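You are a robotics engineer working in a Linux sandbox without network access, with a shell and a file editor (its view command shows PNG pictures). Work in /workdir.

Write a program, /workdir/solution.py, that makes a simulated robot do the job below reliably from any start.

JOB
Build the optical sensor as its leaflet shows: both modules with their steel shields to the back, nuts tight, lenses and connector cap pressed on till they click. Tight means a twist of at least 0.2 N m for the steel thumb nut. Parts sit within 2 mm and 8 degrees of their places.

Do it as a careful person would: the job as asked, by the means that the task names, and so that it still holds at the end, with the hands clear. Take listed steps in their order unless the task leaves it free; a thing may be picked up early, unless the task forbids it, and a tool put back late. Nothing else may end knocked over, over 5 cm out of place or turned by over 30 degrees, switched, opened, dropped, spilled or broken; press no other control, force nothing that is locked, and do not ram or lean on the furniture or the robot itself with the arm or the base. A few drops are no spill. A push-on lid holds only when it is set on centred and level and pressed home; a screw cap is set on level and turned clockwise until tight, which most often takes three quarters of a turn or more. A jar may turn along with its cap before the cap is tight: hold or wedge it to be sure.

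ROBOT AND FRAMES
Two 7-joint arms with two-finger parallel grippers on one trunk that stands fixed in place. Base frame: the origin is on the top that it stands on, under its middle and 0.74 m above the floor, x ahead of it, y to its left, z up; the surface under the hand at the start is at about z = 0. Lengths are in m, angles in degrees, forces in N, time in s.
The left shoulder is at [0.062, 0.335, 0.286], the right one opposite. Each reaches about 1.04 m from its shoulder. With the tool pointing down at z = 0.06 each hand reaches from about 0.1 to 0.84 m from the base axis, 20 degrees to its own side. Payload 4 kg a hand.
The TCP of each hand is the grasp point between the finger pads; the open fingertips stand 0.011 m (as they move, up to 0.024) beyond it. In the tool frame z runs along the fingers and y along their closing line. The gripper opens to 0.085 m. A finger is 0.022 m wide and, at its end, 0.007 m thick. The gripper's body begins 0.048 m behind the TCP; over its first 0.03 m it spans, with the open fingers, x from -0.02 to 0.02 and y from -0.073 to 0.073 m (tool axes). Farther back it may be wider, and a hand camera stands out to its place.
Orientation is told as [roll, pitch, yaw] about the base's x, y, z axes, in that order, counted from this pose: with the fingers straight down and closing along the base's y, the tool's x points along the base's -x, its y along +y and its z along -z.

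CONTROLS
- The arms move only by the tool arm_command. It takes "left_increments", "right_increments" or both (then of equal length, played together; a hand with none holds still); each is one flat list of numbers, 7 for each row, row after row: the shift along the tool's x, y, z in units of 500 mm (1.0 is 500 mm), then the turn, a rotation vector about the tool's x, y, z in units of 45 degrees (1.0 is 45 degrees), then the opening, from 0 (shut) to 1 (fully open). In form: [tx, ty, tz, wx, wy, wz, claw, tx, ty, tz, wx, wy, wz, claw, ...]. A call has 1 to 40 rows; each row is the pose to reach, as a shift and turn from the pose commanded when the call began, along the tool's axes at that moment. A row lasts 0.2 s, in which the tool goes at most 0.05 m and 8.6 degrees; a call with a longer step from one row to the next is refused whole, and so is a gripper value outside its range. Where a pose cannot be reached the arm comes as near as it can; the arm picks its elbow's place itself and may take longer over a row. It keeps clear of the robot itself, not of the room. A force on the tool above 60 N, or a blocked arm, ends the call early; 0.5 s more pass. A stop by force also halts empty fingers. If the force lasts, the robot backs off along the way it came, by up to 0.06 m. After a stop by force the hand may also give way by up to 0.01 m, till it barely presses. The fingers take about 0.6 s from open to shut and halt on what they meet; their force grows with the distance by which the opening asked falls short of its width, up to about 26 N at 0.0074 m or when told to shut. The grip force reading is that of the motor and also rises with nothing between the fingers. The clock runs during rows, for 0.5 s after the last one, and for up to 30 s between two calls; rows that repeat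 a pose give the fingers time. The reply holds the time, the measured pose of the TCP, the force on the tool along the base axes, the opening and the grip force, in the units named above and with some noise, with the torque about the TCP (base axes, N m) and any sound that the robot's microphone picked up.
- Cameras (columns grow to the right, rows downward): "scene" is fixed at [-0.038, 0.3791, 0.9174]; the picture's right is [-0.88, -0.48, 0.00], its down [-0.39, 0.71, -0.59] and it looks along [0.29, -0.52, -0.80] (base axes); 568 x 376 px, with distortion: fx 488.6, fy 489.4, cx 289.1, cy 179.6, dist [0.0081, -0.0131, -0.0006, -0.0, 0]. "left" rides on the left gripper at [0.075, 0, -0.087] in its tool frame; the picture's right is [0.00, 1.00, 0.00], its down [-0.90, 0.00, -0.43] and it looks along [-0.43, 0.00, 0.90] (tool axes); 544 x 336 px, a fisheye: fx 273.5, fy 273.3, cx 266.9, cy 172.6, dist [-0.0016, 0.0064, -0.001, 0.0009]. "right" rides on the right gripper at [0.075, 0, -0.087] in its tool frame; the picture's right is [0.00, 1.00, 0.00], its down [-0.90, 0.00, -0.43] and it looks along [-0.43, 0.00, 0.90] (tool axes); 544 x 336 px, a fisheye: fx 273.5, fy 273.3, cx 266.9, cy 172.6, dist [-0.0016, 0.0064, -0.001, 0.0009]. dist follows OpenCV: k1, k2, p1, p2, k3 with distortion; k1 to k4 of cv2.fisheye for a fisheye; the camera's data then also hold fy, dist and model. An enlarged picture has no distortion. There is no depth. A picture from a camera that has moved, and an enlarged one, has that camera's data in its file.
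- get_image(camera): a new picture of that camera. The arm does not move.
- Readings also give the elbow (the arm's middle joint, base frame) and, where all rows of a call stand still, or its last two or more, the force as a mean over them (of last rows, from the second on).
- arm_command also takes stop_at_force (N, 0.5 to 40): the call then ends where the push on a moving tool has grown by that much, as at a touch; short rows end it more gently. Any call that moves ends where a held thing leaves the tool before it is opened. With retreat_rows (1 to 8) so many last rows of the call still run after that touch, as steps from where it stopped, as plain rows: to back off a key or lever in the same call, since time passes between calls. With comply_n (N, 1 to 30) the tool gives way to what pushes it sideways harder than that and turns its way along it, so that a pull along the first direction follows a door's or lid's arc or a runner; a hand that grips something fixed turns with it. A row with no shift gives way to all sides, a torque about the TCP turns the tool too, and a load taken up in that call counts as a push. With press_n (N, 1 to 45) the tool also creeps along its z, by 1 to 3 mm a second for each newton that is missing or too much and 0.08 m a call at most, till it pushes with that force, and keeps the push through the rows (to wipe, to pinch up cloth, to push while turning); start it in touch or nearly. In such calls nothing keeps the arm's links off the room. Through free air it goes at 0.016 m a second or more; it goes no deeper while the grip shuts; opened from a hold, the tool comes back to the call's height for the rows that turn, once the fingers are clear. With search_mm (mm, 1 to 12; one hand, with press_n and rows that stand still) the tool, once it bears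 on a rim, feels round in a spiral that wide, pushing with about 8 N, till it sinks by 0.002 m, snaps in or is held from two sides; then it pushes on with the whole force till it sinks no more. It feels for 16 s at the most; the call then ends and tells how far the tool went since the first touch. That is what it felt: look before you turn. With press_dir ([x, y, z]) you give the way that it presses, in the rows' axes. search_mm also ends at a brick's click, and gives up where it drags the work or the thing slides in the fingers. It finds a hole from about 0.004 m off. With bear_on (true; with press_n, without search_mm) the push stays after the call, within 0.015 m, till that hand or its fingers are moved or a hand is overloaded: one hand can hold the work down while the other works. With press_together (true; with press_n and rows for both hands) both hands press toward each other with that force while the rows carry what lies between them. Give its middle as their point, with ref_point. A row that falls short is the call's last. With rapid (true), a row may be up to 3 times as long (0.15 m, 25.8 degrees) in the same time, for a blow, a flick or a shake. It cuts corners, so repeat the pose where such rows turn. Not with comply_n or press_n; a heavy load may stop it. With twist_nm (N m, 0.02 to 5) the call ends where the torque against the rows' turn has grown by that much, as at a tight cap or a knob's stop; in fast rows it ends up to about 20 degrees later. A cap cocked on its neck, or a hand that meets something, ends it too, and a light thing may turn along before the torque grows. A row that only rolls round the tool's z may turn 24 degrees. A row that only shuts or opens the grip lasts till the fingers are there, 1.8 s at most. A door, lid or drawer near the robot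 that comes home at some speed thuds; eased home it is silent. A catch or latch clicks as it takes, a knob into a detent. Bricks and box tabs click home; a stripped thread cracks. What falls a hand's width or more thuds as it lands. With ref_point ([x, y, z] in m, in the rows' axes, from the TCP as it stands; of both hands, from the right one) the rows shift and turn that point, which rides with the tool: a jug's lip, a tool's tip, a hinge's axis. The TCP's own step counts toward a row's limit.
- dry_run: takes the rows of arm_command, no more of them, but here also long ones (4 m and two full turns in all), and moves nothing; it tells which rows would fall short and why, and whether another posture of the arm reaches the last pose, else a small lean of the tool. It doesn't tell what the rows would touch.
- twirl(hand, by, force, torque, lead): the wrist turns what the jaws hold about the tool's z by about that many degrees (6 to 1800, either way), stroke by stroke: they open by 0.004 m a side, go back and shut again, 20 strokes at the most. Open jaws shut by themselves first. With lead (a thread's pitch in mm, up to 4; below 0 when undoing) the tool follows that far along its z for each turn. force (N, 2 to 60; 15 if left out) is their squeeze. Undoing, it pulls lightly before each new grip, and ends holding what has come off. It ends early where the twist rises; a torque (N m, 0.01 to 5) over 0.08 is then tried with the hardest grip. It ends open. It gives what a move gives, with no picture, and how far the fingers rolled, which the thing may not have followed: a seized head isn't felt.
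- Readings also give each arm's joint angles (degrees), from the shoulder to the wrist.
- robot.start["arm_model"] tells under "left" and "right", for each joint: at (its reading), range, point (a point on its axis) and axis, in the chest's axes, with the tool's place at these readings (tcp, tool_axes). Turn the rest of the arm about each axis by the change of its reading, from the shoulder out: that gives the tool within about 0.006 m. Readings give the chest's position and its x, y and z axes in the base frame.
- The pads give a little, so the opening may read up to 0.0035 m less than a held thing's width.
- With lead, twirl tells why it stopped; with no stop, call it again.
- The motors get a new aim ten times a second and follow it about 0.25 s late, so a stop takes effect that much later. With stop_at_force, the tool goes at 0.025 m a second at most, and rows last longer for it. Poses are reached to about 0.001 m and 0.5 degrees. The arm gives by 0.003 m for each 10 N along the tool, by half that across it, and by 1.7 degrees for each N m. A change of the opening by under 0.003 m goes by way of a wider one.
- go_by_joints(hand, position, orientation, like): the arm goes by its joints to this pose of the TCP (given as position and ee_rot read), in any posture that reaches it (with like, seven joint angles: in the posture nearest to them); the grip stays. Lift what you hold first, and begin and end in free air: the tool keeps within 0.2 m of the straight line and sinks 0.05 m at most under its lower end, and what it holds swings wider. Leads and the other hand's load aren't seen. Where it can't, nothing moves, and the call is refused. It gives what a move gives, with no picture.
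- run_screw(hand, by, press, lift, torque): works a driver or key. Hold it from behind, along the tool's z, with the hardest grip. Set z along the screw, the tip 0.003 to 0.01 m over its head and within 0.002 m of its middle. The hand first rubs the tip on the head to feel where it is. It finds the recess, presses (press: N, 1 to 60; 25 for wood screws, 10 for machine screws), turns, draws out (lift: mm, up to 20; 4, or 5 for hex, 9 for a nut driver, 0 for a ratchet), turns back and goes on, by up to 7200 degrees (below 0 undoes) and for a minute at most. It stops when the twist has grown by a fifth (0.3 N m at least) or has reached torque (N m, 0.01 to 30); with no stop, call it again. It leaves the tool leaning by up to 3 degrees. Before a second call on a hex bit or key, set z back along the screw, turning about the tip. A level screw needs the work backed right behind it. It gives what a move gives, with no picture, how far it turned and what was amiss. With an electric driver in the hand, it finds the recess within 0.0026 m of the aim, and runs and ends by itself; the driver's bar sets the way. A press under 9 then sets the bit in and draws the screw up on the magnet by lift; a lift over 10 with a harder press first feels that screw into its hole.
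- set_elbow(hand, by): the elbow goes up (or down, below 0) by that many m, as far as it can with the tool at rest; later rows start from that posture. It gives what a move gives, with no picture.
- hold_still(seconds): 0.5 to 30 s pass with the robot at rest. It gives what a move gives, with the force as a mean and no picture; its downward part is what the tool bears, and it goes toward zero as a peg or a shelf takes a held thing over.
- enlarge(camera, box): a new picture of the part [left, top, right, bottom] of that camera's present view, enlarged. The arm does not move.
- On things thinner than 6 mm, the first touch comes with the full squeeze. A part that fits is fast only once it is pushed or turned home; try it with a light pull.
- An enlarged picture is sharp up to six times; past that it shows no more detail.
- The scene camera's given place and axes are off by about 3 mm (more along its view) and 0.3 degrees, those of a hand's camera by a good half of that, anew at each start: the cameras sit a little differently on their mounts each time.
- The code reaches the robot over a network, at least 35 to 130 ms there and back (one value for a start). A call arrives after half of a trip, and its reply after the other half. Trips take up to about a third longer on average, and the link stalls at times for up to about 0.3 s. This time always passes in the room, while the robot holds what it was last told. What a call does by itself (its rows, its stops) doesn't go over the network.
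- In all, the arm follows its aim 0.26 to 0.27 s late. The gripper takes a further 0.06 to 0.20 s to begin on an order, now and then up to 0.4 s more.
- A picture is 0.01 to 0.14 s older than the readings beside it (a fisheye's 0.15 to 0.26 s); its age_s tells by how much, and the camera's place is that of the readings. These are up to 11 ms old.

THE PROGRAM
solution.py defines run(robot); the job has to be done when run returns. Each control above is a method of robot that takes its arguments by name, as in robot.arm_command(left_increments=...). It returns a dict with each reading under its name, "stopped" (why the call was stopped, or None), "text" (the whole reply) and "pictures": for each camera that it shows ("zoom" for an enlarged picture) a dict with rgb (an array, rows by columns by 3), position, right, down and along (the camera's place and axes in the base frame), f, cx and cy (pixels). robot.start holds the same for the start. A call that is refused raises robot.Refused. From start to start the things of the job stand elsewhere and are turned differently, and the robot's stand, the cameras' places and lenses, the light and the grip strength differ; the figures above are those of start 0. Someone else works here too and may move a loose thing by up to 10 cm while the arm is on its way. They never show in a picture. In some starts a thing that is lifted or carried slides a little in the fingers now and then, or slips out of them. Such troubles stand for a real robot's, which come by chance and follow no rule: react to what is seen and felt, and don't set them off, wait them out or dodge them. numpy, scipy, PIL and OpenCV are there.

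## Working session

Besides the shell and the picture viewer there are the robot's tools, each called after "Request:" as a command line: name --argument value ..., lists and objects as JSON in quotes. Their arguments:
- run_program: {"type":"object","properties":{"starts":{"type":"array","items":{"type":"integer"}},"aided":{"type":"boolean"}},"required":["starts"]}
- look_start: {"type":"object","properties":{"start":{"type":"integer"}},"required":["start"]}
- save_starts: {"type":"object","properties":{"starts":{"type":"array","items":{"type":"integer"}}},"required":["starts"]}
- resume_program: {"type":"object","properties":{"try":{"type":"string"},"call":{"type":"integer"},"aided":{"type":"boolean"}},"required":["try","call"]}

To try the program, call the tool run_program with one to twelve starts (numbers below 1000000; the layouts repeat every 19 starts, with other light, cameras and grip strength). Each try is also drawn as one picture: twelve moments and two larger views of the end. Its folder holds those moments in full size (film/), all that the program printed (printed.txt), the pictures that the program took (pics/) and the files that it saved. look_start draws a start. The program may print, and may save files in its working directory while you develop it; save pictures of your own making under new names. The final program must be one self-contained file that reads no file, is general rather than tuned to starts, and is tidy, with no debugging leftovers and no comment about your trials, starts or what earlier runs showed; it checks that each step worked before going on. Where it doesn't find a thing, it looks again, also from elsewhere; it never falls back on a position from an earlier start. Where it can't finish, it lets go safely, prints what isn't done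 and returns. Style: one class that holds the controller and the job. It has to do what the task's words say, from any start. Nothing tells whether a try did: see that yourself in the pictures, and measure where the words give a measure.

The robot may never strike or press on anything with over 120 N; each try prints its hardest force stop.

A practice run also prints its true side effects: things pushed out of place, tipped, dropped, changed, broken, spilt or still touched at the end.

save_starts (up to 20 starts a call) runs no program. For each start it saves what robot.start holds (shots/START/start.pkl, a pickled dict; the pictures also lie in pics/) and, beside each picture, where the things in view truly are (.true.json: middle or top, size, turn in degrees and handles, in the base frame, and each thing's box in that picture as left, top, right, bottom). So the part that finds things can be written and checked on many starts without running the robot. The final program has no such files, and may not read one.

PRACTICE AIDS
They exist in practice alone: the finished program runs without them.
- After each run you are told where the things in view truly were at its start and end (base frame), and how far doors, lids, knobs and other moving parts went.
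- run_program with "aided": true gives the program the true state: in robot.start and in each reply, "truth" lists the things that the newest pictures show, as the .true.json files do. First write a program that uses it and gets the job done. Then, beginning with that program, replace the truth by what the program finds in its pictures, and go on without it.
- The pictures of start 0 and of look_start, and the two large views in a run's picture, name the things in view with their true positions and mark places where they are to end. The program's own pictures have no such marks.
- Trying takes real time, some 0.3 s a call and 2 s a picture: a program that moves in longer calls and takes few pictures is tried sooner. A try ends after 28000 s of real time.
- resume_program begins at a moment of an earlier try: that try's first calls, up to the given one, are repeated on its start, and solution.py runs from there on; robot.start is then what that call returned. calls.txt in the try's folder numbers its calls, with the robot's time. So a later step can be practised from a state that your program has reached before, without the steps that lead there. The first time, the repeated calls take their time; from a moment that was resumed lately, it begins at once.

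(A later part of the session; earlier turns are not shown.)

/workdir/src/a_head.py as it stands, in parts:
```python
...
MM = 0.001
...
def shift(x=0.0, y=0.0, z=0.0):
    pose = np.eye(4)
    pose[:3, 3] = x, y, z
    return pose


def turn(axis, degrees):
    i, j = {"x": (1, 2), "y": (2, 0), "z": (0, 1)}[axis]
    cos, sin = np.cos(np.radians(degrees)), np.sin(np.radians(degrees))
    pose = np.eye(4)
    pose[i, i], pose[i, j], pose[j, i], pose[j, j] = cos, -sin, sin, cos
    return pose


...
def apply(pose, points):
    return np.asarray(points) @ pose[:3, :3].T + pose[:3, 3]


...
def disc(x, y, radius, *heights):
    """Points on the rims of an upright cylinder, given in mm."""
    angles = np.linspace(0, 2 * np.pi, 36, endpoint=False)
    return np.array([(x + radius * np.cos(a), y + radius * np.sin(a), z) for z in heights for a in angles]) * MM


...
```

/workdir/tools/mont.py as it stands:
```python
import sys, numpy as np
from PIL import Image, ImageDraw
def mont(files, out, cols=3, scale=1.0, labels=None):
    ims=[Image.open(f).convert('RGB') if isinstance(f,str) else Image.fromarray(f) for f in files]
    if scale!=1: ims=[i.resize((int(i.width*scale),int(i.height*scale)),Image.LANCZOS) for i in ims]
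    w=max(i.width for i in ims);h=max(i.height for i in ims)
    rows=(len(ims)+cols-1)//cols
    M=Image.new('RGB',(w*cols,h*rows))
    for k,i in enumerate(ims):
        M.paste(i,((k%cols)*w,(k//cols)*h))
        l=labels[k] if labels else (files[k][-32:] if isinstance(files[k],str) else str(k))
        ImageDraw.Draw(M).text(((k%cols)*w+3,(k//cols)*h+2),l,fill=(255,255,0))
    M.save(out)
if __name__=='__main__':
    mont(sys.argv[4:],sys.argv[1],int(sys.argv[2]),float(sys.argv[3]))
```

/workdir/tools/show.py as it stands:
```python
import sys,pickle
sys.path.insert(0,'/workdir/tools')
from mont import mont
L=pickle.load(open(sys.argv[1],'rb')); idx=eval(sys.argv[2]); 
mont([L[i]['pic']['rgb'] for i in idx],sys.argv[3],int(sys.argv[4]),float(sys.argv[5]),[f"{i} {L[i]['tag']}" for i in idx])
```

```bash
cd /workdir; python3 - <<'E'
import pickle,numpy as np
for k in range(19):
    s=pickle.load(open(f'shots/{k}/start.pkl','rb'))
    c=s['pictures']['scene']; h=s['pictures']['left']
    print(k,np.round(c['position'],2),c['f'],h['f'],h['rgb'].shape,s['left_joint angles'],s['right_joint angles'],np.round(s['right_position'],2))
E
```

```text
0 [-0.04  0.38  0.92] 488.6 273.5 (336, 544, 3) [20.0, 37.1, -21.5, 58.1, 12.8, 86.9, 141.8] [-45.7, 37.2, -87.1, 91.0, 37.2, 87.4, 137.3] [ 0.45 -0.3   0.31]
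1 [-0.3   0.36  0.73] 429.9 273.5 (336, 544, 3) [7.6, 23.0, -33.5, 82.1, 12.7, 78.7, 138.6] [-46.6, 38.9, -88.6, 93.3, 39.0, 86.5, 135.7] [ 0.45 -0.3   0.29]
2 [-0.33  0.37  0.8 ] 381.3 273.5 (336, 544, 3) [35.2, 42.7, -2.6, 45.1, 1.8, 92.1, 142.9] [12.4, 12.4, 41.0, 98.7, -8.5, 72.0, -149.5] [ 0.41 -0.46  0.29]
3 [-0.13  0.06  1.04] 422.6 273.5 (336, 544, 3) [21.0, 37.1, -19.8, 58.2, 11.8, 86.5, 142.2] [48.9, 22.2, 76.8, 93.3, -21.8, 81.9, -150.0] [ 0.45 -0.36  0.32]
4 [-0.18  0.48  0.69] 481.6 273.5 (336, 544, 3) [20.2, 37.7, -21.7, 59.6, 13.2, 84.8, 141.1] [42.0, 29.7, 66.4, 92.0, -27.8, 76.7, -151.9] [ 0.5  -0.33  0.26]
5 [-0.16  0.4   0.78] 499.0 273.5 (336, 544, 3) [12.6, 35.7, -26.6, 70.3, 15.6, 77.4, 141.8] [25.6, 23.0, 58.6, 101.7, -21.3, 67.3, -140.6] [ 0.44 -0.44  0.24]
6 [-0.12 -0.25  0.91] 439.4 273.5 (336, 544, 3) [112.3, -44.5, 75.4, 97.4, 42.9, 94.7, 142.0] [48.0, 24.9, -0.9, 81.6, 0.4, 73.5, 131.0] [0.38 0.03 0.27]
7 [-0.14  0.41  0.92] 523.6 273.5 (336, 544, 3) [108.0, -37.4, 73.3, 99.0, 35.6, 92.7, 143.3] [45.6, 21.8, -0.1, 87.1, 0.0, 71.0, 134.3] [ 0.38 -0.    0.26]
8 [-0.25  0.32  0.74] 444.6 273.5 (336, 544, 3) [28.6, 41.7, -15.0, 50.5, 9.9, 88.8, 139.9] [1.9, 13.5, 36.2, 97.4, -8.3, 71.8, -143.8] [ 0.41 -0.5   0.29]
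9 [-0.04  0.81  0.38] 523.6 273.5 (336, 544, 3) [52.5, 24.1, 8.4, 88.3, -3.7, 67.9, 136.6] [31.3, 26.4, 64.9, 87.6, -24.0, 81.3, -145.0] [ 0.49 -0.41  0.3 ]
10 [-0.33  0.62  0.8 ] 472.2 273.5 (336, 544, 3) [40.2, 31.1, 74.4, 87.8, -30.0, 83.9, -144.7] [8.8, 24.7, -31.9, 87.0, 13.4, 72.2, 137.5] [ 0.45 -0.1   0.27]
11 [-0.17  0.61  1.07] 523.6 273.5 (336, 544, 3) [-1.1, 17.7, -36.3, 84.4, 10.5, 81.3, 144.5] [-48.0, 43.9, -90.2, 99.9, 44.4, 82.9, 130.9] [ 0.44 -0.31  0.25]
12 [-0.02  0.36  0.95] 341.2 273.5 (336, 544, 3) [19.5, 22.3, -19.6, 73.7, 7.3, 85.3, 141.7] [19.7, 26.6, 48.3, 91.8, -20.7, 71.0, -147.6] [ 0.5  -0.43  0.25]
13 [-0.1  -0.02  0.81] 297.1 273.5 (336, 544, 3) [54.2, 26.7, 5.8, 78.1, -2.7, 75.3, 131.7] [-16.6, 24.3, 30.2, 78.6, -12.1, 80.3, -133.5] [ 0.44 -0.61  0.3 ]
14 [-0.1   0.03  1.16] 472.9 273.5 (336, 544, 3) [5.5, 27.5, 36.7, 80.0, -16.4, 77.9, -148.5] [17.0, 22.7, -21.8, 79.7, 8.4, 79.2, 141.1] [ 0.45 -0.09  0.31]
15 [0.1  0.88 0.72] 422.4 273.5 (336, 544, 3) [-34.8, 34.7, -70.7, 93.6, 33.6, 76.1, 138.9] [1.2, 23.0, -37.5, 91.0, 14.5, 71.0, 138.7] [ 0.44 -0.13  0.26]
16 [-0.26 -0.27  0.75] 401.4 273.5 (336, 544, 3) [34.2, 27.8, 62.1, 83.1, -24.5, 83.6, -152.2] [12.0, 36.0, -28.1, 69.9, 16.4, 77.9, 141.1] [ 0.54 -0.09  0.26]
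17 [-0.03  0.02  1.16] 435.5 273.5 (336, 544, 3) [32.2, 38.7, 68.9, 86.0, -36.3, 80.2, -141.3] [-1.5, 19.8, -38.5, 87.2, 12.5, 77.3, 141.9] [ 0.44 -0.15  0.31]
18 [-0.11 -0.21  1.09] 481.9 273.5 (336, 544, 3) [48.7, 28.4, -3.8, 80.2, 1.9, 71.5, 127.5] [-20.3, 10.8, 20.7, 87.6, -3.8, 82.3, -138.9] [ 0.37 -0.56  0.35]
```

```bash
cd /workdir; cat > src/c_arm.py <<'E'


# ---------------------------------------------------------------- arms

SIDE = {"left": 1, "right": -1}
JOINT_SIGNS = {"left": np.array([-1, 1, 1, 1, 1, 1, 1]), "right": np.array([1, 1, -1, 1, -1, 1, -1])}
UPPER_ARM, FOREARM, HAND_LENGTH = 0.4208, 0.3143, 0.3095
FULL_OPENING = 0.085
DOWN = turn("y", 180)
CAMERA = shift(0.075, 0, -0.087) @ turn("y", -25.5) @ turn("z", 90)
PALM = np.array([(0, 0, -70, 40), (0, 0, -110, 45), (0, 0, -160, 47), (0, 0, -220, 47), (0, 0, -280, 47),
                 (-48, 0, -105, 26), (60, 25, -165, 25), (60, -25, -165, 25), (80, 0, -95, 26)]) * MM


def shoulder(hand):
    return shift(0.06, 0.33 * SIDE[hand], 0.286)


def arm_frames(hand, angles):
    """Poses of the shoulder, the elbow, the wrist and the tool."""
    a = angles
    elbow = shoulder(hand) @ turn("z", a[0]) @ turn("y", a[1]) @ turn("z", a[2]) @ shift(z=UPPER_ARM)
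    wrist = elbow @ turn("y", a[3]) @ turn("z", a[4]) @ shift(z=FOREARM)
    tool = wrist @ turn("y", a[5]) @ turn("z", a[6] + 180) @ shift(z=HAND_LENGTH)
    return shoulder(hand), elbow, wrist, tool


def arm_angles(hand, tool):
    """Joint angles that reach a pose with the elbow straight up; None if it is out of reach."""
    x, y, z = (tool @ shift(z=-HAND_LENGTH))[:3, 3] - shoulder(hand)[:3, 3]
    reach = np.linalg.norm([x, y, z])
    if not 0.255 < reach < 0.72:
        return None
    heading = np.degrees(np.arctan2(y, x))
    bend = np.degrees(np.arccos((reach ** 2 - UPPER_ARM ** 2 - FOREARM ** 2) / (2 * UPPER_ARM * FOREARM)))
    lean = np.degrees(np.arccos(z / reach)
                      - np.arccos((UPPER_ARM ** 2 + reach ** 2 - FOREARM ** 2) / (2 * UPPER_ARM * reach)))
    rest = turn("y", -lean - bend) @ turn("z", -heading) @ tool @ turn("z", 180)
    angles = np.degrees([np.arctan2(rest[1, 2], rest[0, 2]), np.arccos(np.clip(rest[2, 2], -1, 1)),
                         np.arctan2(rest[2, 1], -rest[2, 0])])
    if abs(heading) > 165 or abs(angles[0]) > 80 or not 8 < angles[1] < 114.5 or abs(angles[2]) > 168:
        return None
    return np.r_[heading, lean, 0, bend, angles]


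def parked(hand, heading=10, bend=55):
    """A posture high over the table, from which the hand's camera overlooks it."""
    return np.array([-heading * SIDE[hand], 0, 0, bend, 0, 169 - bend, 0], float)


def fingertip(opening):
    """How far the fingertips stand beyond the TCP."""
    return np.sqrt(0.0575 ** 2 - (opening / 2 - 0.0055) ** 2) - 0.0332


def hand_balls(opening):
    """Balls (x, y, z, radius) that cover the hand, in the tool frame."""
    half, tip = opening / 2 / MM, fingertip(opening) / MM
    finger = np.array([(6, half + 4.5, tip - 5, 6), (-6, half + 4.5, tip - 5, 6), (0, half + 8, tip - 18, 11),
                       (0, half + 11, tip - 35, 13), (0, half + 19, tip - 55, 16), (0, 50, -60, 18)]) * MM
    return np.r_[finger, finger * (1, -1, 1, 1), PALM]


def moved(pose, balls):
    return np.c_[apply(pose, balls[:, :3]), balls[:, 3]]


def arm_balls(hand, angles, carried):
    """Balls that cover an arm from its upper arm on, with those that it carries."""
    start, elbow, wrist, tool = arm_frames(hand, angles)
    centres = np.r_[np.linspace(start[:3, 3], elbow[:3, 3], 7)[3:-1], np.linspace(elbow[:3, 3], wrist[:3, 3], 6)]
    return np.r_[np.c_[centres, np.full(len(centres), 0.055)], moved(tool, carried)]


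def solid(pose, corners, radius=0.0):
    """A box round the corners, grown by a radius."""
    return np.linalg.inv(pose), corners.min(0), corners.max(0), radius


def gaps(balls, solids):
    """For each ball, its distance from the nearest solid."""
    nearest = np.full(len(balls), np.inf)
    for inverse, low, high, radius in solids:
        local = apply(inverse, balls[:, :3])
        nearest = np.minimum(nearest, np.linalg.norm(local - np.clip(local, low, high), axis=1) - radius)
    return nearest - balls[:, 3]


STAND = [solid(shift(), box(0, 0, 0, 0, -50, 10), 0.058), solid(shift(), box(-40, 55, -10, 10, 40, 110), 0.022),
         solid(shift(0, 0, 0.05) @ turn("y", -20), box(0, 0, 0, 0, 0, 1000), 0.03),
         *(solid(shoulder(hand), box(0, 0, 0, 0, -286, 40), 0.055) for hand in SIDE)]
E
cat > dev/t1.py <<'E'
import pickle
for f in ('a_head','c_arm'): exec(open(f'/workdir/src/{f}.py').read())
np.set_printoptions(precision=2,suppress=True,linewidth=200)
for k in range(19):
    s=pickle.load(open(f'/workdir/shots/{k}/start.pkl','rb'))
    for h in SIDE:
        a=np.array(s[h+'_joint angles'])*JOINT_SIGNS[h]; T=arm_frames(h,a)[3]
        if k==0:
            p=s['pictures'][h]; print((T@CAMERA)[:3].T,p['right'],p['down'],p['along'],p['position']); print(arm_angles(h,arm_frames(h,parked(h))[3]),arm_frames(h,parked(h))[3][:3,3])
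        path=np.linspace(a,parked(h),30); P=np.array([arm_frames(h,q)[3][:3,3] for q in path]); B=np.vstack([arm_balls(h,q,hand_balls(0.085)) for q in path]); B0=arm_balls(h,a,hand_balls(0.085))
        d=P[-1]-P[0]; d/=np.linalg.norm(d); dev=np.linalg.norm(np.cross(P-P[0],d),axis=1).max()
        sg=SIDE[h]
        print(k,h,P[0],'err',round(np.linalg.norm(P[0]-s[h+'_position'])*1000,1),'dev %.2f sink %.3f xmax %.2f/%.2f out %.2f/%.2f in %.2f/%.2f stand %.2f'%(dev,P[0,2]-P[:,2].min(),(B[:,0]+B[:,3]).max(),(B0[:,0]+B0[:,3]).max(),(sg*B[:,1]+B[:,3]).max(),(sg*B0[:,1]+B0[:,3]).max(),(sg*B[:,1]-B[:,3]).min(),(sg*B0[:,1]-B0[:,3]).min(),gaps(B,STAND).min()))
E
python3 dev/t1.py
```

```text
[[-0.    1.    0.  ]
 [ 0.9   0.    0.43]
 [ 0.43  0.   -0.9 ]
 [ 0.47  0.05  0.38]] [ 0.  1. -0.] [ 0.9  -0.    0.43] [ 0.43 -0.   -0.9 ] [0.47 0.05 0.38]
[-10.   0.   0.  55.   0. 114.  -0.] [0.37 0.28 0.58]
0 left [0.55 0.05 0.29] err 4.9 dev 0.04 sink 0.000 xmax 0.62/0.62 out 0.39/0.34 in -0.03/-0.03 stand 0.06
[[ 0.    1.    0.  ]
 [ 0.9  -0.    0.43]
 [ 0.43 -0.   -0.9 ]
 [ 0.39 -0.3   0.38]] [ 0.  1. -0.] [ 0.9  -0.    0.43] [ 0.43 -0.   -0.9 ] [ 0.38 -0.3   0.39]
[ 10.   0.   0.  55.  -0. 114.  -0.] [ 0.37 -0.28  0.58]
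0 right [ 0.47 -0.3   0.3 ] err 17.2 dev 0.02 sink 0.000 xmax 0.55/0.54 out 0.57/0.57 in 0.17/0.22 stand 0.06
1 left [0.45 0.1  0.3 ] err 7.1 dev 0.04 sink 0.000 xmax 0.53/0.53 out 0.39/0.37 in 0.03/0.03 stand 0.06
1 right [ 0.47 -0.3   0.29] err 17.1 dev 0.02 sink 0.000 xmax 0.55/0.54 out 0.58/0.58 in 0.17/0.22 stand 0.06
2 left [ 0.54 -0.02  0.3 ] err 2.1 dev 0.05 sink 0.000 xmax 0.62/0.62 out 0.39/0.30 in -0.10/-0.10 stand 0.06
2 right [ 0.41 -0.46  0.29] err 8.6 dev 0.05 sink 0.000 xmax 0.51/0.48 out 0.54/0.54 in 0.20/0.26 stand 0.06
3 left [0.54 0.05 0.29] err 4.2 dev 0.04 sink 0.000 xmax 0.62/0.62 out 0.39/0.34 in -0.03/-0.03 stand 0.06
3 right [ 0.43 -0.37  0.32] err 15.2 dev 0.04 sink 0.000 xmax 0.52/0.51 out 0.44/0.44 in 0.16/0.16 stand 0.06
4 left [0.55 0.04 0.28] err 5.1 dev 0.05 sink 0.000 xmax 0.62/0.62 out 0.39/0.34 in -0.03/-0.03 stand 0.06
4 right [ 0.49 -0.34  0.27] err 13.7 dev 0.04 sink 0.000 xmax 0.56/0.56 out 0.41/0.41 in 0.14/0.14 stand 0.06
5 left [0.54 0.09 0.25] err 5.6 dev 0.05 sink 0.000 xmax 0.62/0.62 out 0.39/0.36 in 0.01/0.01 stand 0.06
5 right [ 0.43 -0.44  0.24] err 12.0 dev 0.06 sink 0.000 xmax 0.54/0.51 out 0.52/0.52 in 0.20/0.20 stand 0.06
6 left [0.42 0.41 0.3 ] err 15.1 dev 0.10 sink 0.000 xmax 0.49/0.49 out 0.66/0.66 in 0.20/0.33 stand 0.06
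6 right [0.38 0.03 0.27] err 2.0 dev 0.06 sink 0.000 xmax 0.51/0.45 out 0.39/0.32 in -0.11/-0.11 stand 0.06
7 left [0.39 0.39 0.33] err 14.6 dev 0.07 sink 0.000 xmax 0.46/0.46 out 0.63/0.63 in 0.20/0.31 stand 0.06
7 right [ 0.38 -0.    0.27] err 1.5 dev 0.06 sink 0.000 xmax 0.51/0.45 out 0.39/0.33 in -0.07/-0.07 stand 0.06
8 left [ 0.55 -0.01  0.28] err 3.3 dev 0.05 sink 0.000 xmax 0.62/0.62 out 0.39/0.32 in -0.08/-0.08 stand 0.06
8 right [ 0.4  -0.5   0.29] err 7.6 dev 0.06 sink 0.000 xmax 0.52/0.47 out 0.58/0.58 in 0.20/0.27 stand 0.06
9 left [ 0.38 -0.01  0.24] err 2.3 dev 0.06 sink 0.000 xmax 0.51/0.45 out 0.39/0.32 in -0.08/-0.08 stand 0.06
9 right [ 0.47 -0.41  0.31] err 13.5 dev 0.04 sink 0.000 xmax 0.55/0.55 out 0.49/0.49 in 0.18/0.18 stand 0.06
10 left [0.48 0.37 0.3 ] err 15.3 dev 0.04 sink 0.000 xmax 0.56/0.56 out 0.45/0.45 in 0.13/0.13 stand 0.06
10 right [ 0.45 -0.1   0.26] err 6.7 dev 0.05 sink 0.000 xmax 0.54/0.53 out 0.39/0.37 in 0.02/0.02 stand 0.06
11 left [0.44 0.15 0.33] err 7.7 dev 0.03 sink 0.000 xmax 0.52/0.51 out 0.39/0.39 in 0.07/0.07 stand 0.06
11 right [ 0.46 -0.31  0.24] err 17.7 dev 0.03 sink 0.000 xmax 0.56/0.53 out 0.60/0.60 in 0.18/0.23 stand 0.06
12 left [0.46 0.08 0.34] err 4.2 dev 0.03 sink 0.000 xmax 0.53/0.53 out 0.39/0.36 in 0.00/0.00 stand 0.06
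12 right [ 0.49 -0.43  0.25] err 10.2 dev 0.05 sink 0.000 xmax 0.56/0.56 out 0.50/0.50 in 0.20/0.21 stand 0.06
13 left [ 0.37 -0.05  0.27] err 1.9 dev 0.06 sink 0.000 xmax 0.51/0.45 out 0.39/0.31 in -0.13/-0.13 stand 0.06
13 right [ 0.44 -0.6   0.31] err 7.2 dev 0.07 sink 0.000 xmax 0.55/0.51 out 0.68/0.68 in 0.20/0.30 stand 0.06
14 left [0.52 0.47 0.28] err 8.2 dev 0.05 sink 0.000 xmax 0.59/0.59 out 0.55/0.55 in 0.20/0.26 stand 0.06
14 right [ 0.46 -0.09  0.31] err 5.2 dev 0.04 sink 0.000 xmax 0.53/0.53 out 0.39/0.36 in 0.01/0.01 stand 0.06
15 left [0.49 0.27 0.25] err 14.4 dev 0.03 sink 0.000 xmax 0.56/0.56 out 0.52/0.52 in 0.17/0.19 stand 0.06
15 right [ 0.45 -0.13  0.26] err 7.9 dev 0.05 sink 0.000 xmax 0.53/0.52 out 0.39/0.38 in 0.05/0.05 stand 0.06
16 left [0.5  0.37 0.31] err 13.0 dev 0.03 sink 0.000 xmax 0.57/0.57 out 0.44/0.44 in 0.16/0.16 stand 0.06
16 right [ 0.54 -0.09  0.25] err 6.3 dev 0.05 sink 0.000 xmax 0.62/0.62 out 0.39/0.36 in 0.01/0.01 stand 0.06
17 left [0.52 0.38 0.25] err 14.1 dev 0.05 sink 0.000 xmax 0.60/0.60 out 0.46/0.46 in 0.13/0.13 stand 0.06
17 right [ 0.44 -0.14  0.3 ] err 8.3 dev 0.03 sink 0.000 xmax 0.52/0.52 out 0.39/0.39 in 0.07/0.07 stand 0.06
18 left [ 0.37 -0.06  0.25] err 1.0 dev 0.07 sink 0.000 xmax 0.52/0.45 out 0.39/0.31 in -0.13/-0.13 stand 0.06
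18 right [ 0.37 -0.56  0.35] err 4.4 dev 0.05 sink 0.000 xmax 0.50/0.44 out 0.64/0.64 in 0.20/0.29 stand 0.06
```

```bash
cd /workdir; cat > dev/s1.py <<'E'
import pickle
def eul(T): return [float(v) for v in Rotation.from_matrix((T@DOWN)[:3,:3]).as_euler('xyz',degrees=True)]
def run(robot):
    log=[]; lens=robot.start['pictures']
    for h in SIDE:
        a=parked(h); T=arm_frames(h,a)[3]
        r=robot.go_by_joints(hand=h,position=T[:3,3].tolist(),orientation=eul(T),like=(a*JOINT_SIGNS[h]).tolist())
        print(h,r['t'],r[h+'_position'],r[h+'_joint angles'],r['stopped'])
    for h in SIDE:
        sg=SIDE[h]; C=arm_frames(h,parked(h))[3]@CAMERA
        p=robot.get_image(camera=h)['pictures'][h]; log.append(dict(tag='raw',hand=h,pic=p))
        todo=[('wide',(0.55,0.08*sg,0.03),0.33)]+([('wall',(0.35,-0.58,0),0.28)] if h=='right' else [])+[('tile',(x,y*sg,0),0.19) for x in (0.13,0.37) for y in (0.11,0.33,0.50,-0.11)]
        for tag,P,rad in todo:
            L=apply(np.linalg.inv(C),disc(0,0,rad/MM,0)+P); rho=np.hypot(L[:,0],L[:,1])[:,None]
            uv=L[:,:2]/rho*np.arctan2(rho,L[:,2:])*lens[h]['f']+(lens[h]['cx'],lens[h]['cy'])
            b=np.clip(np.r_[uv.min(0),uv.max(0)],0,[544,336]*2)
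            z=robot.enlarge(camera=h,box=[int(v) for v in b])['pictures']['zoom']
            log.append(dict(tag=tag,hand=h,pic=z,at=P))
    pickle.dump(log,open('s1.pkl','wb'))
E
cat src/a_head.py src/c_arm.py dev/s1.py > solution.py
```

```text
(no output)
```

Request:
run_program --starts '[15,1,6,17]'

```text
start 15: the program ran to its end; ended at 17 s after 23 calls; force stops 0; side effects: none; picture: runs/017_start15/film.png
truly, at the start (base frame, m): sensor base middle [0.44, 0.08, 0.028], turned 70.0 degrees; orange gasket middle [0.449, 0.398, 0.013], turned -72.0 degrees; circuit board middle [0.24, 0.501, 0.006], turned -128.0 degrees; light baffle middle [0.317, -0.098, 0.009], turned 44.0 degrees; sensor hood middle [0.118, 0.005, 0.015], turned -123.0 degrees; red emitter module middle [0.455, 0.297, 0.005], turned 5.0 degrees; yellow receiver module middle [0.197, 0.286, 0.005], turned 48.0 degrees; red lens barrel middle [0.393, -0.153, 0.009], turned -46.0 degrees; steel thumb nut middle [0.473, -0.094, 0.008], turned 47.0 degrees; yellow lens barrel middle [0.453, -0.202, 0.009], turned 3.0 degrees; steel thumb nut middle [0.197, 0.108, 0.008], turned 0.0 degrees; connector cap middle [0.292, -0.052, 0.009], turned -99.0 degrees; sensor leaflet middle [0.63, 0.156, 0.133], turned -91.0 degrees; gasket rest middle [0.449, 0.398, 0.005], turned -72.0 degrees
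truly, at the end (base frame, m): sensor base middle [0.44, 0.08, 0.028], turned 70.0 degrees; orange gasket middle [0.449, 0.398, 0.013], turned -72.0 degrees; circuit board middle [0.24, 0.501, 0.006], turned -128.0 degrees; light baffle middle [0.317, -0.098, 0.009], turned 44.0 degrees; sensor hood middle [0.118, 0.005, 0.015], turned -123.0 degrees; red emitter module middle [0.455, 0.297, 0.005], turned 5.0 degrees; yellow receiver module middle [0.197, 0.286, 0.005], turned 48.0 degrees; red lens barrel middle [0.393, -0.153, 0.009], turned -46.0 degrees; steel thumb nut middle [0.473, -0.094, 0.008], turned 47.0 degrees; yellow lens barrel middle [0.453, -0.202, 0.009], turned 3.0 degrees; steel thumb nut middle [0.197, 0.108, 0.008], turned 0.0 degrees; connector cap middle [0.292, -0.052, 0.009], turned -99.0 degrees
left 7.8 [0.3715, 0.2751, 0.5834] [-0.1, 0.2, -9.9, 54.8, 0.1, 113.9, 0.4] None
right 15.5 [0.3717, -0.2751, 0.5832] [0.9, 0.1, -8.9, 55.0, 0.1, 113.8, 0.3] None

start 1: the program ran to its end; ended at 17 s after 23 calls; force stops 0; side effects: none; picture: runs/017_start1/film.png
truly, at the start (base frame, m): sensor base middle [0.163, -0.03, 0.028], turned 156.0 degrees; orange gasket middle [0.278, 0.145, 0.013], turned -80.0 degrees; circuit board middle [0.102, 0.163, 0.006], turned -133.0 degrees; light baffle middle [0.39, 0.026, 0.009], turned 67.0 degrees; sensor hood middle [0.325, -0.204, 0.015], turned 157.0 degrees; red emitter module middle [0.144, 0.264, 0.005], turned -50.0 degrees; yellow receiver module middle [0.151, 0.09, 0.005], turned -82.0 degrees; red lens barrel middle [0.123, -0.138, 0.009], turned -87.0 degrees; steel thumb nut middle [0.317, -0.076, 0.008], turned 72.0 degrees; yellow lens barrel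 middle [0.204, -0.287, 0.009], turned -99.0 degrees; steel thumb nut middle [0.203, -0.227, 0.008], turned -48.0 degrees; connector cap middle [0.248, -0.435, 0.009], turned 122.0 degrees; sensor leaflet middle [0.533, -0.083, 0.133], turned -90.0 degrees; gasket rest middle [0.278, 0.145, 0.005], turned -80.0 degrees
truly, at the end (base frame, m): sensor base middle [0.163, -0.03, 0.028], turned 156.0 degrees; orange gasket middle [0.278, 0.145, 0.013], turned -80.0 degrees; circuit board middle [0.102, 0.163, 0.006], turned -133.0 degrees; light baffle middle [0.39, 0.026, 0.009], turned 67.0 degrees; sensor hood middle [0.325, -0.204, 0.015], turned 157.0 degrees; red emitter module middle [0.144, 0.264, 0.005], turned -50.0 degrees; yellow receiver module middle [0.151, 0.09, 0.005], turned -82.0 degrees; red lens barrel middle [0.123, -0.138, 0.009], turned -87.0 degrees; steel thumb nut middle [0.317, -0.076, 0.008], turned 72.0 degrees; yellow lens barrel middle [0.204, -0.287, 0.009], turned -99.0 degrees; steel thumb nut middle [0.203, -0.227, 0.008], turned -48.0 degrees; connector cap middle [0.248, -0.435, 0.009], turned 122.0 degrees
left 7.7 [0.3718, 0.2753, 0.5836] [4.4, 0.3, -5.5, 54.5, 0.1, 114.3, 0.5] None
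right 15.3 [0.3716, -0.2747, 0.5841] [-5.2, 0.3, -15.1, 54.6, 0.1, 113.9, 0.1] None

start 6: the program ran to its end; ended at 16 s after 23 calls; force stops 0; side effects: none; picture: runs/017_start6/film.png
truly, at the start (base frame, m): sensor base middle [0.311, 0.167, 0.028], turned -77.0 degrees; orange gasket middle [0.464, 0.37, 0.013], turned -80.0 degrees; circuit board middle [0.367, 0.422, 0.006], turned 108.0 degrees; light baffle middle [0.121, 0.243, 0.009], turned 178.0 degrees; sensor hood middle [0.442, 0.025, 0.015], turned 121.0 degrees; red emitter module middle [0.334, 0.289, 0.005], turned 70.0 degrees; yellow receiver module middle [0.397, 0.121, 0.005], turned 115.0 degrees; red lens barrel middle [0.135, -0.115, 0.009], turned 128.0 degrees; steel thumb nut middle [0.3, -0.141, 0.008], turned -133.0 degrees; yellow lens barrel middle [0.227, -0.068, 0.009], turned 139.0 degrees; steel thumb nut middle [0.191, 0.223, 0.008], turned -59.0 degrees; connector cap middle [0.391, 0.223, 0.009], turned 83.0 degrees; gasket rest middle [0.464, 0.37, 0.005], turned -80.0 degrees; sensor leaflet middle [0.632, 0.151, 0.133], turned -90.0 degrees
truly, at the end (base frame, m): sensor base middle [0.311, 0.167, 0.028], turned -77.0 degrees; orange gasket middle [0.464, 0.37, 0.013], turned -80.0 degrees; circuit board middle [0.367, 0.422, 0.006], turned 108.0 degrees; light baffle middle [0.121, 0.243, 0.009], turned 178.0 degrees; sensor hood middle [0.442, 0.025, 0.015], turned 121.0 degrees; red emitter module middle [0.334, 0.289, 0.005], turned 70.0 degrees; yellow receiver module middle [0.397, 0.121, 0.005], turned 115.0 degrees; red lens barrel middle [0.135, -0.115, 0.009], turned 128.0 degrees; steel thumb nut middle [0.3, -0.141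, 0.008], turned -133.0 degrees; yellow lens barrel middle [0.227, -0.068, 0.009], turned 139.0 degrees; steel thumb nut middle [0.191, 0.223, 0.008], turned -59.0 degrees; connector cap middle [0.391, 0.223, 0.009], turned 83.0 degrees
left 7.9 [0.3719, 0.275, 0.5836] [20.4, -0.3, 10.7, 55.2, -0.1, 114.0, 0.4] None
right 15.2 [0.3715, -0.2753, 0.5833] [16.2, -0.3, 6.4, 55.3, 0.0, 113.9, 0.4] None

start 17: the program ran to its end; ended at 17 s after 23 calls; force stops 0; side effects: none; picture: runs/017_start17/film.png
truly, at the start (base frame, m): sensor base middle [0.183, 0.019, 0.028], turned 24.0 degrees; orange gasket middle [0.34, 0.056, 0.013], turned -67.0 degrees; circuit board middle [-0.005, 0.147, 0.006], turned 29.0 degrees; light baffle middle [0.125, 0.183, 0.009], turned 113.0 degrees; sensor hood middle [0.305, -0.216, 0.015], turned -74.0 degrees; red emitter module middle [0.124, 0.109, 0.005], turned 88.0 degrees; yellow receiver module middle [0.259, 0.185, 0.005], turned -154.0 degrees; red lens barrel middle [0.237, -0.085, 0.009], turned 154.0 degrees; steel thumb nut middle [0.307, -0.107, 0.008], turned 63.0 degrees; yellow lens barrel middle [-0.007, -0.27, 0.009], turned -13.0 degrees; steel thumb nut middle [0.353, -0.117, 0.008], turned -170.0 degrees; connector cap middle [0.218, -0.335, 0.009], turned -60.0 degrees; sensor leaflet middle [0.532, -0.049, 0.133], turned -90.0 degrees; gasket rest middle [0.34, 0.056, 0.005], turned -67.0 degrees
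truly, at the end (base frame, m): sensor base middle [0.183, 0.019, 0.028], turned 24.0 degrees; orange gasket middle [0.34, 0.056, 0.013], turned -67.0 degrees; circuit board middle [-0.005, 0.147, 0.006], turned 29.0 degrees; light baffle middle [0.125, 0.183, 0.009], turned 113.0 degrees; sensor hood middle [0.305, -0.216, 0.015], turned -74.0 degrees; red emitter module middle [0.124, 0.109, 0.005], turned 88.0 degrees; yellow receiver module middle [0.259, 0.185, 0.005], turned -154.0 degrees; red lens barrel middle [0.237, -0.085, 0.009], turned 154.0 degrees; steel thumb nut middle [0.307, -0.107, 0.008], turned 63.0 degrees; yellow lens barrel middle [-0.007, -0.27, 0.009], turned -13.0 degrees; steel thumb nut middle [0.353, -0.117, 0.008], turned -170.0 degrees; connector cap middle [0.218, -0.335, 0.009], turned -60.0 degrees
left 7.9 [0.3713, 0.2751, 0.5829] [18.6, -0.4, 8.7, 55.4, 0.1, 113.9, 0.2] None
right 15.8 [0.3721, -0.2749, 0.5833] [-1.3, 0.4, -11.4, 54.6, 0.4, 114.0, 0.1] None
```

```bash
cd /workdir; python3 tools/show.py runs/017_start15/s1.pkl "range(21)" out/a.png 6 0.55; python3 tools/show.py runs/017_start17/s1.pkl "range(21)" out/b.png 6 0.55
```

```text
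(no output)
```

View /workdir/out/a.png

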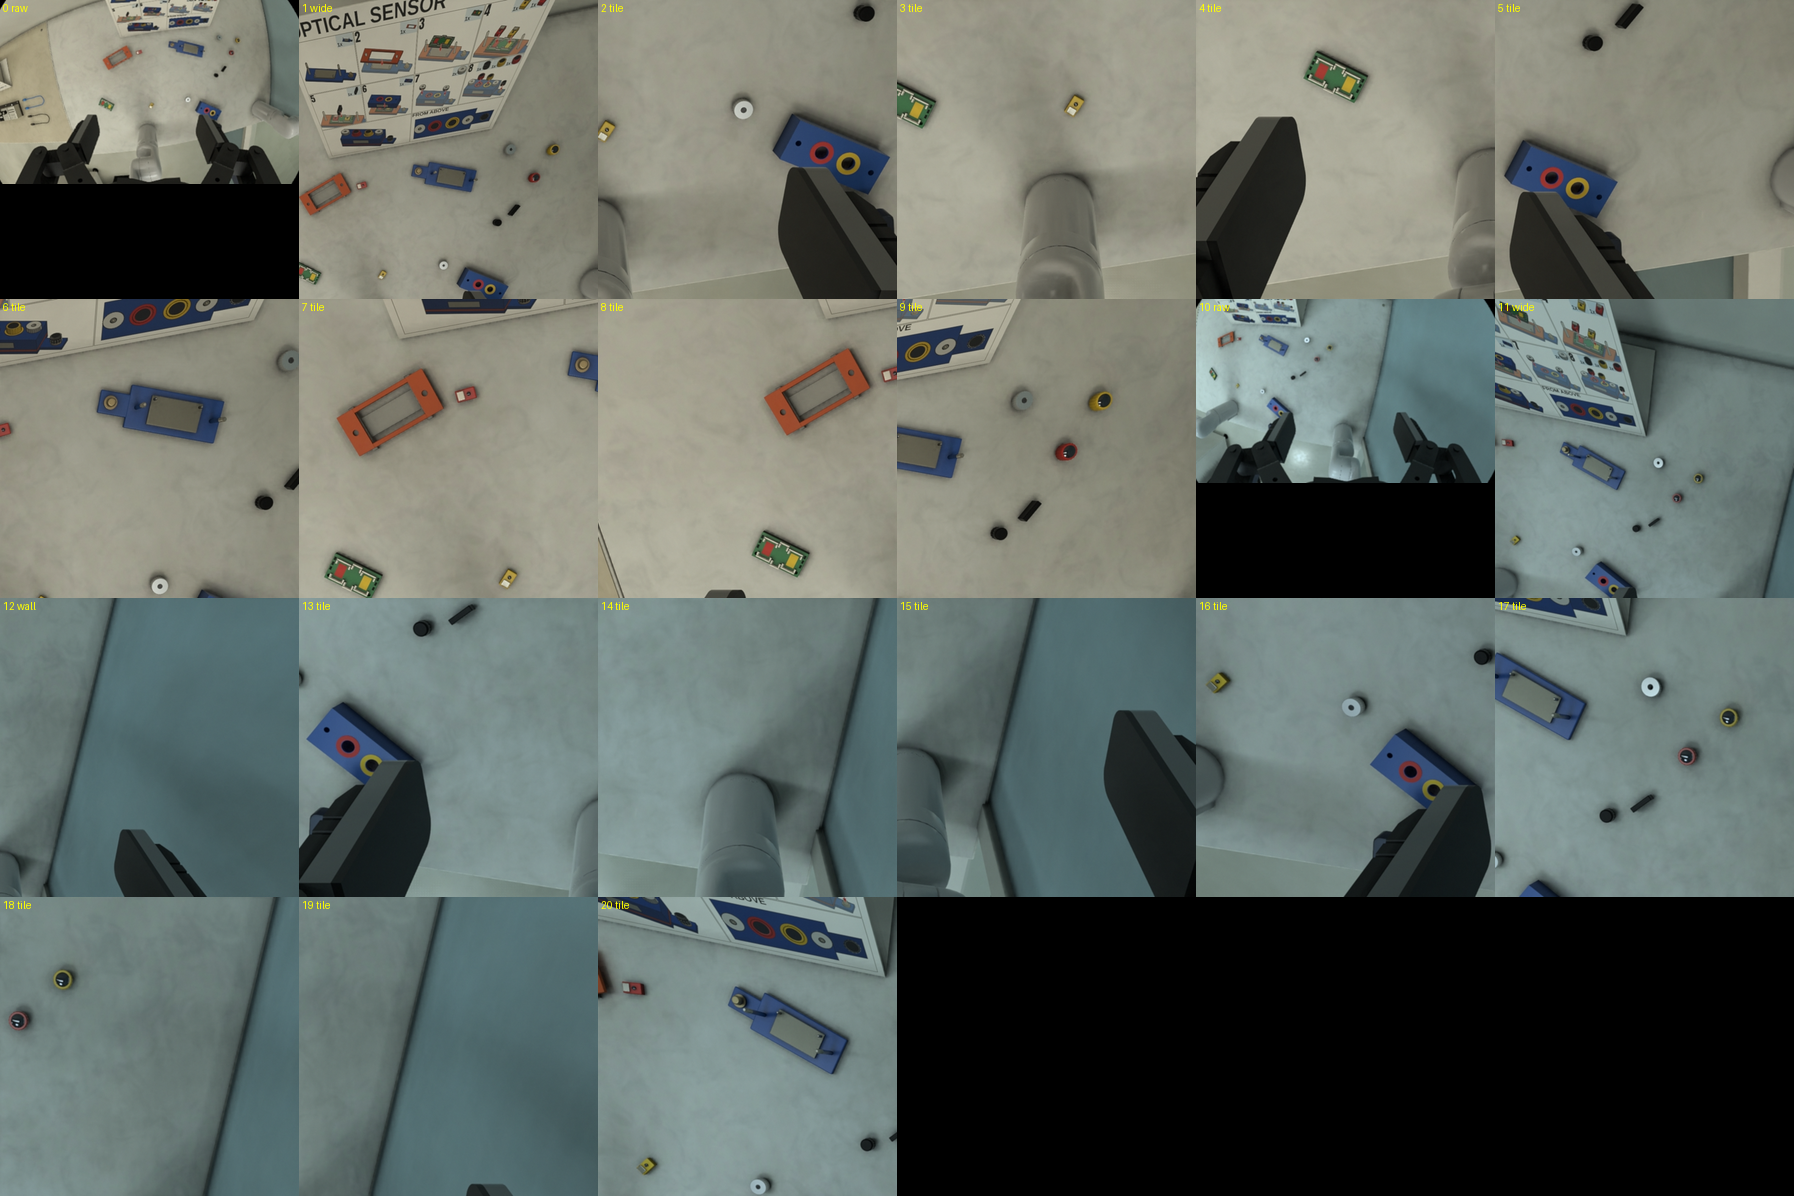

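View /workdir/out/b.png

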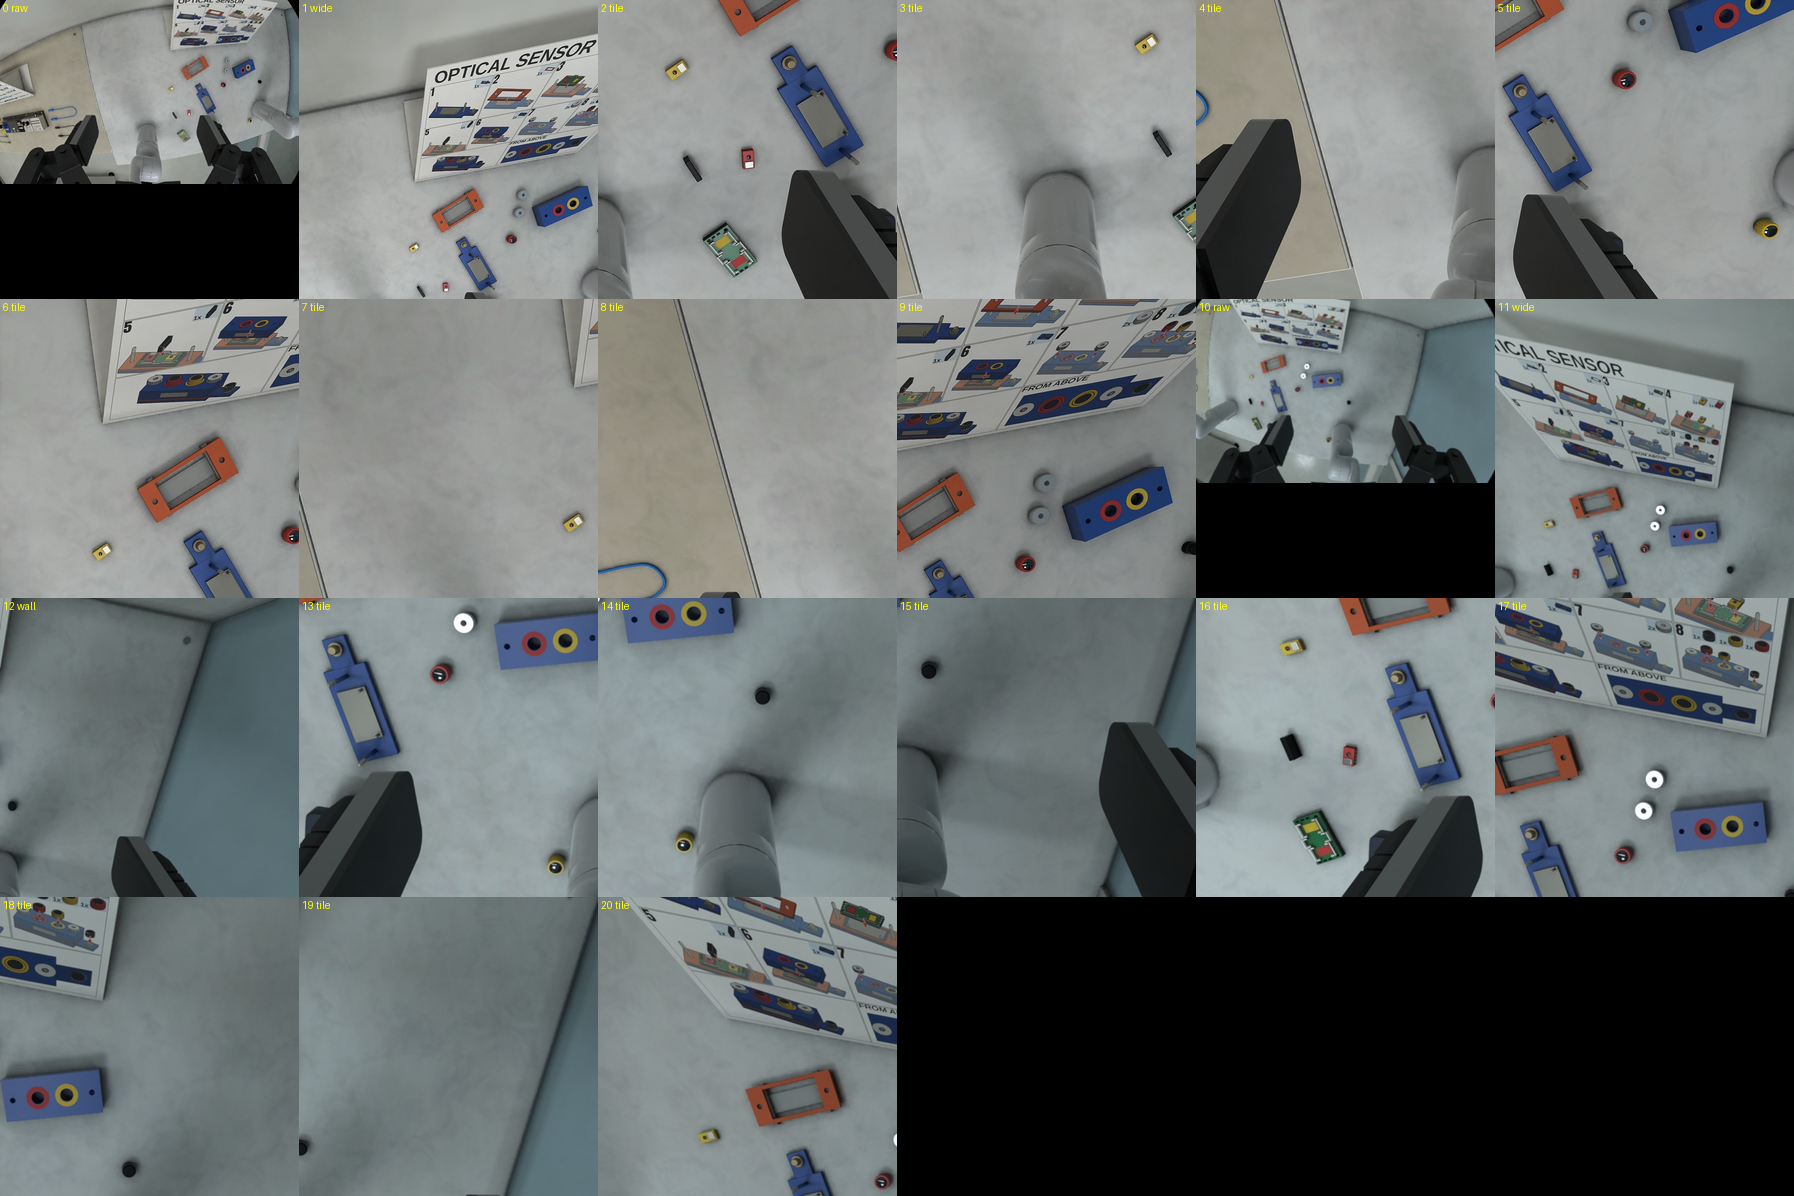

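```bash
cd /workdir; python3 - <<'E'
s=open('src/c_arm.py').read()
s=s.replace('''def parked(hand, heading=10, bend=55):
    """A posture high over the table, from which the hand's camera overlooks it."""
    return np.array([-heading * SIDE[hand], 0, 0, bend, 0, 169 - bend, 0], float)''','''def parked(hand, heading=10, lean=8):
    """A posture high over the table, from which the hand's camera overlooks it."""
    return np.array([-heading * SIDE[hand], lean, 0, 55 - lean, 0, 114, 0], float)''')
open('src/c_arm.py','w').write(s)
s=open('dev/s1.py').read()
s=s.replace("    for h in SIDE:\n        sg=","    robot.arm_command(left_increments=[0]*7,right_increments=[0]*7)\n    for h in SIDE:\n        sg=")
s=s.replace("todo=[('wide',(0.55,0.08*sg,0.03),0.33)]","todo=[('wide',(0.5,0.05*sg,0.03),0.3),('wide',(0.24,0.2*sg,0.0),0.33)]")
s=s.replace("(0.35,-0.58,0),0.28","(0.35,-0.6,0),0.28").replace("for x in (0.13,0.37) for y in (0.11,0.33,0.50,-0.11)","for x in (0.11,0.38) for y in (0.12,0.42,-0.15)")
s=s.replace("        print(h,r['t']","        0 and print(h,r['t']")
open('dev/s1.py','w').write(s)
E
cat src/a_head.py src/c_arm.py dev/s1.py > solution.py
```

```text
(no output)
```

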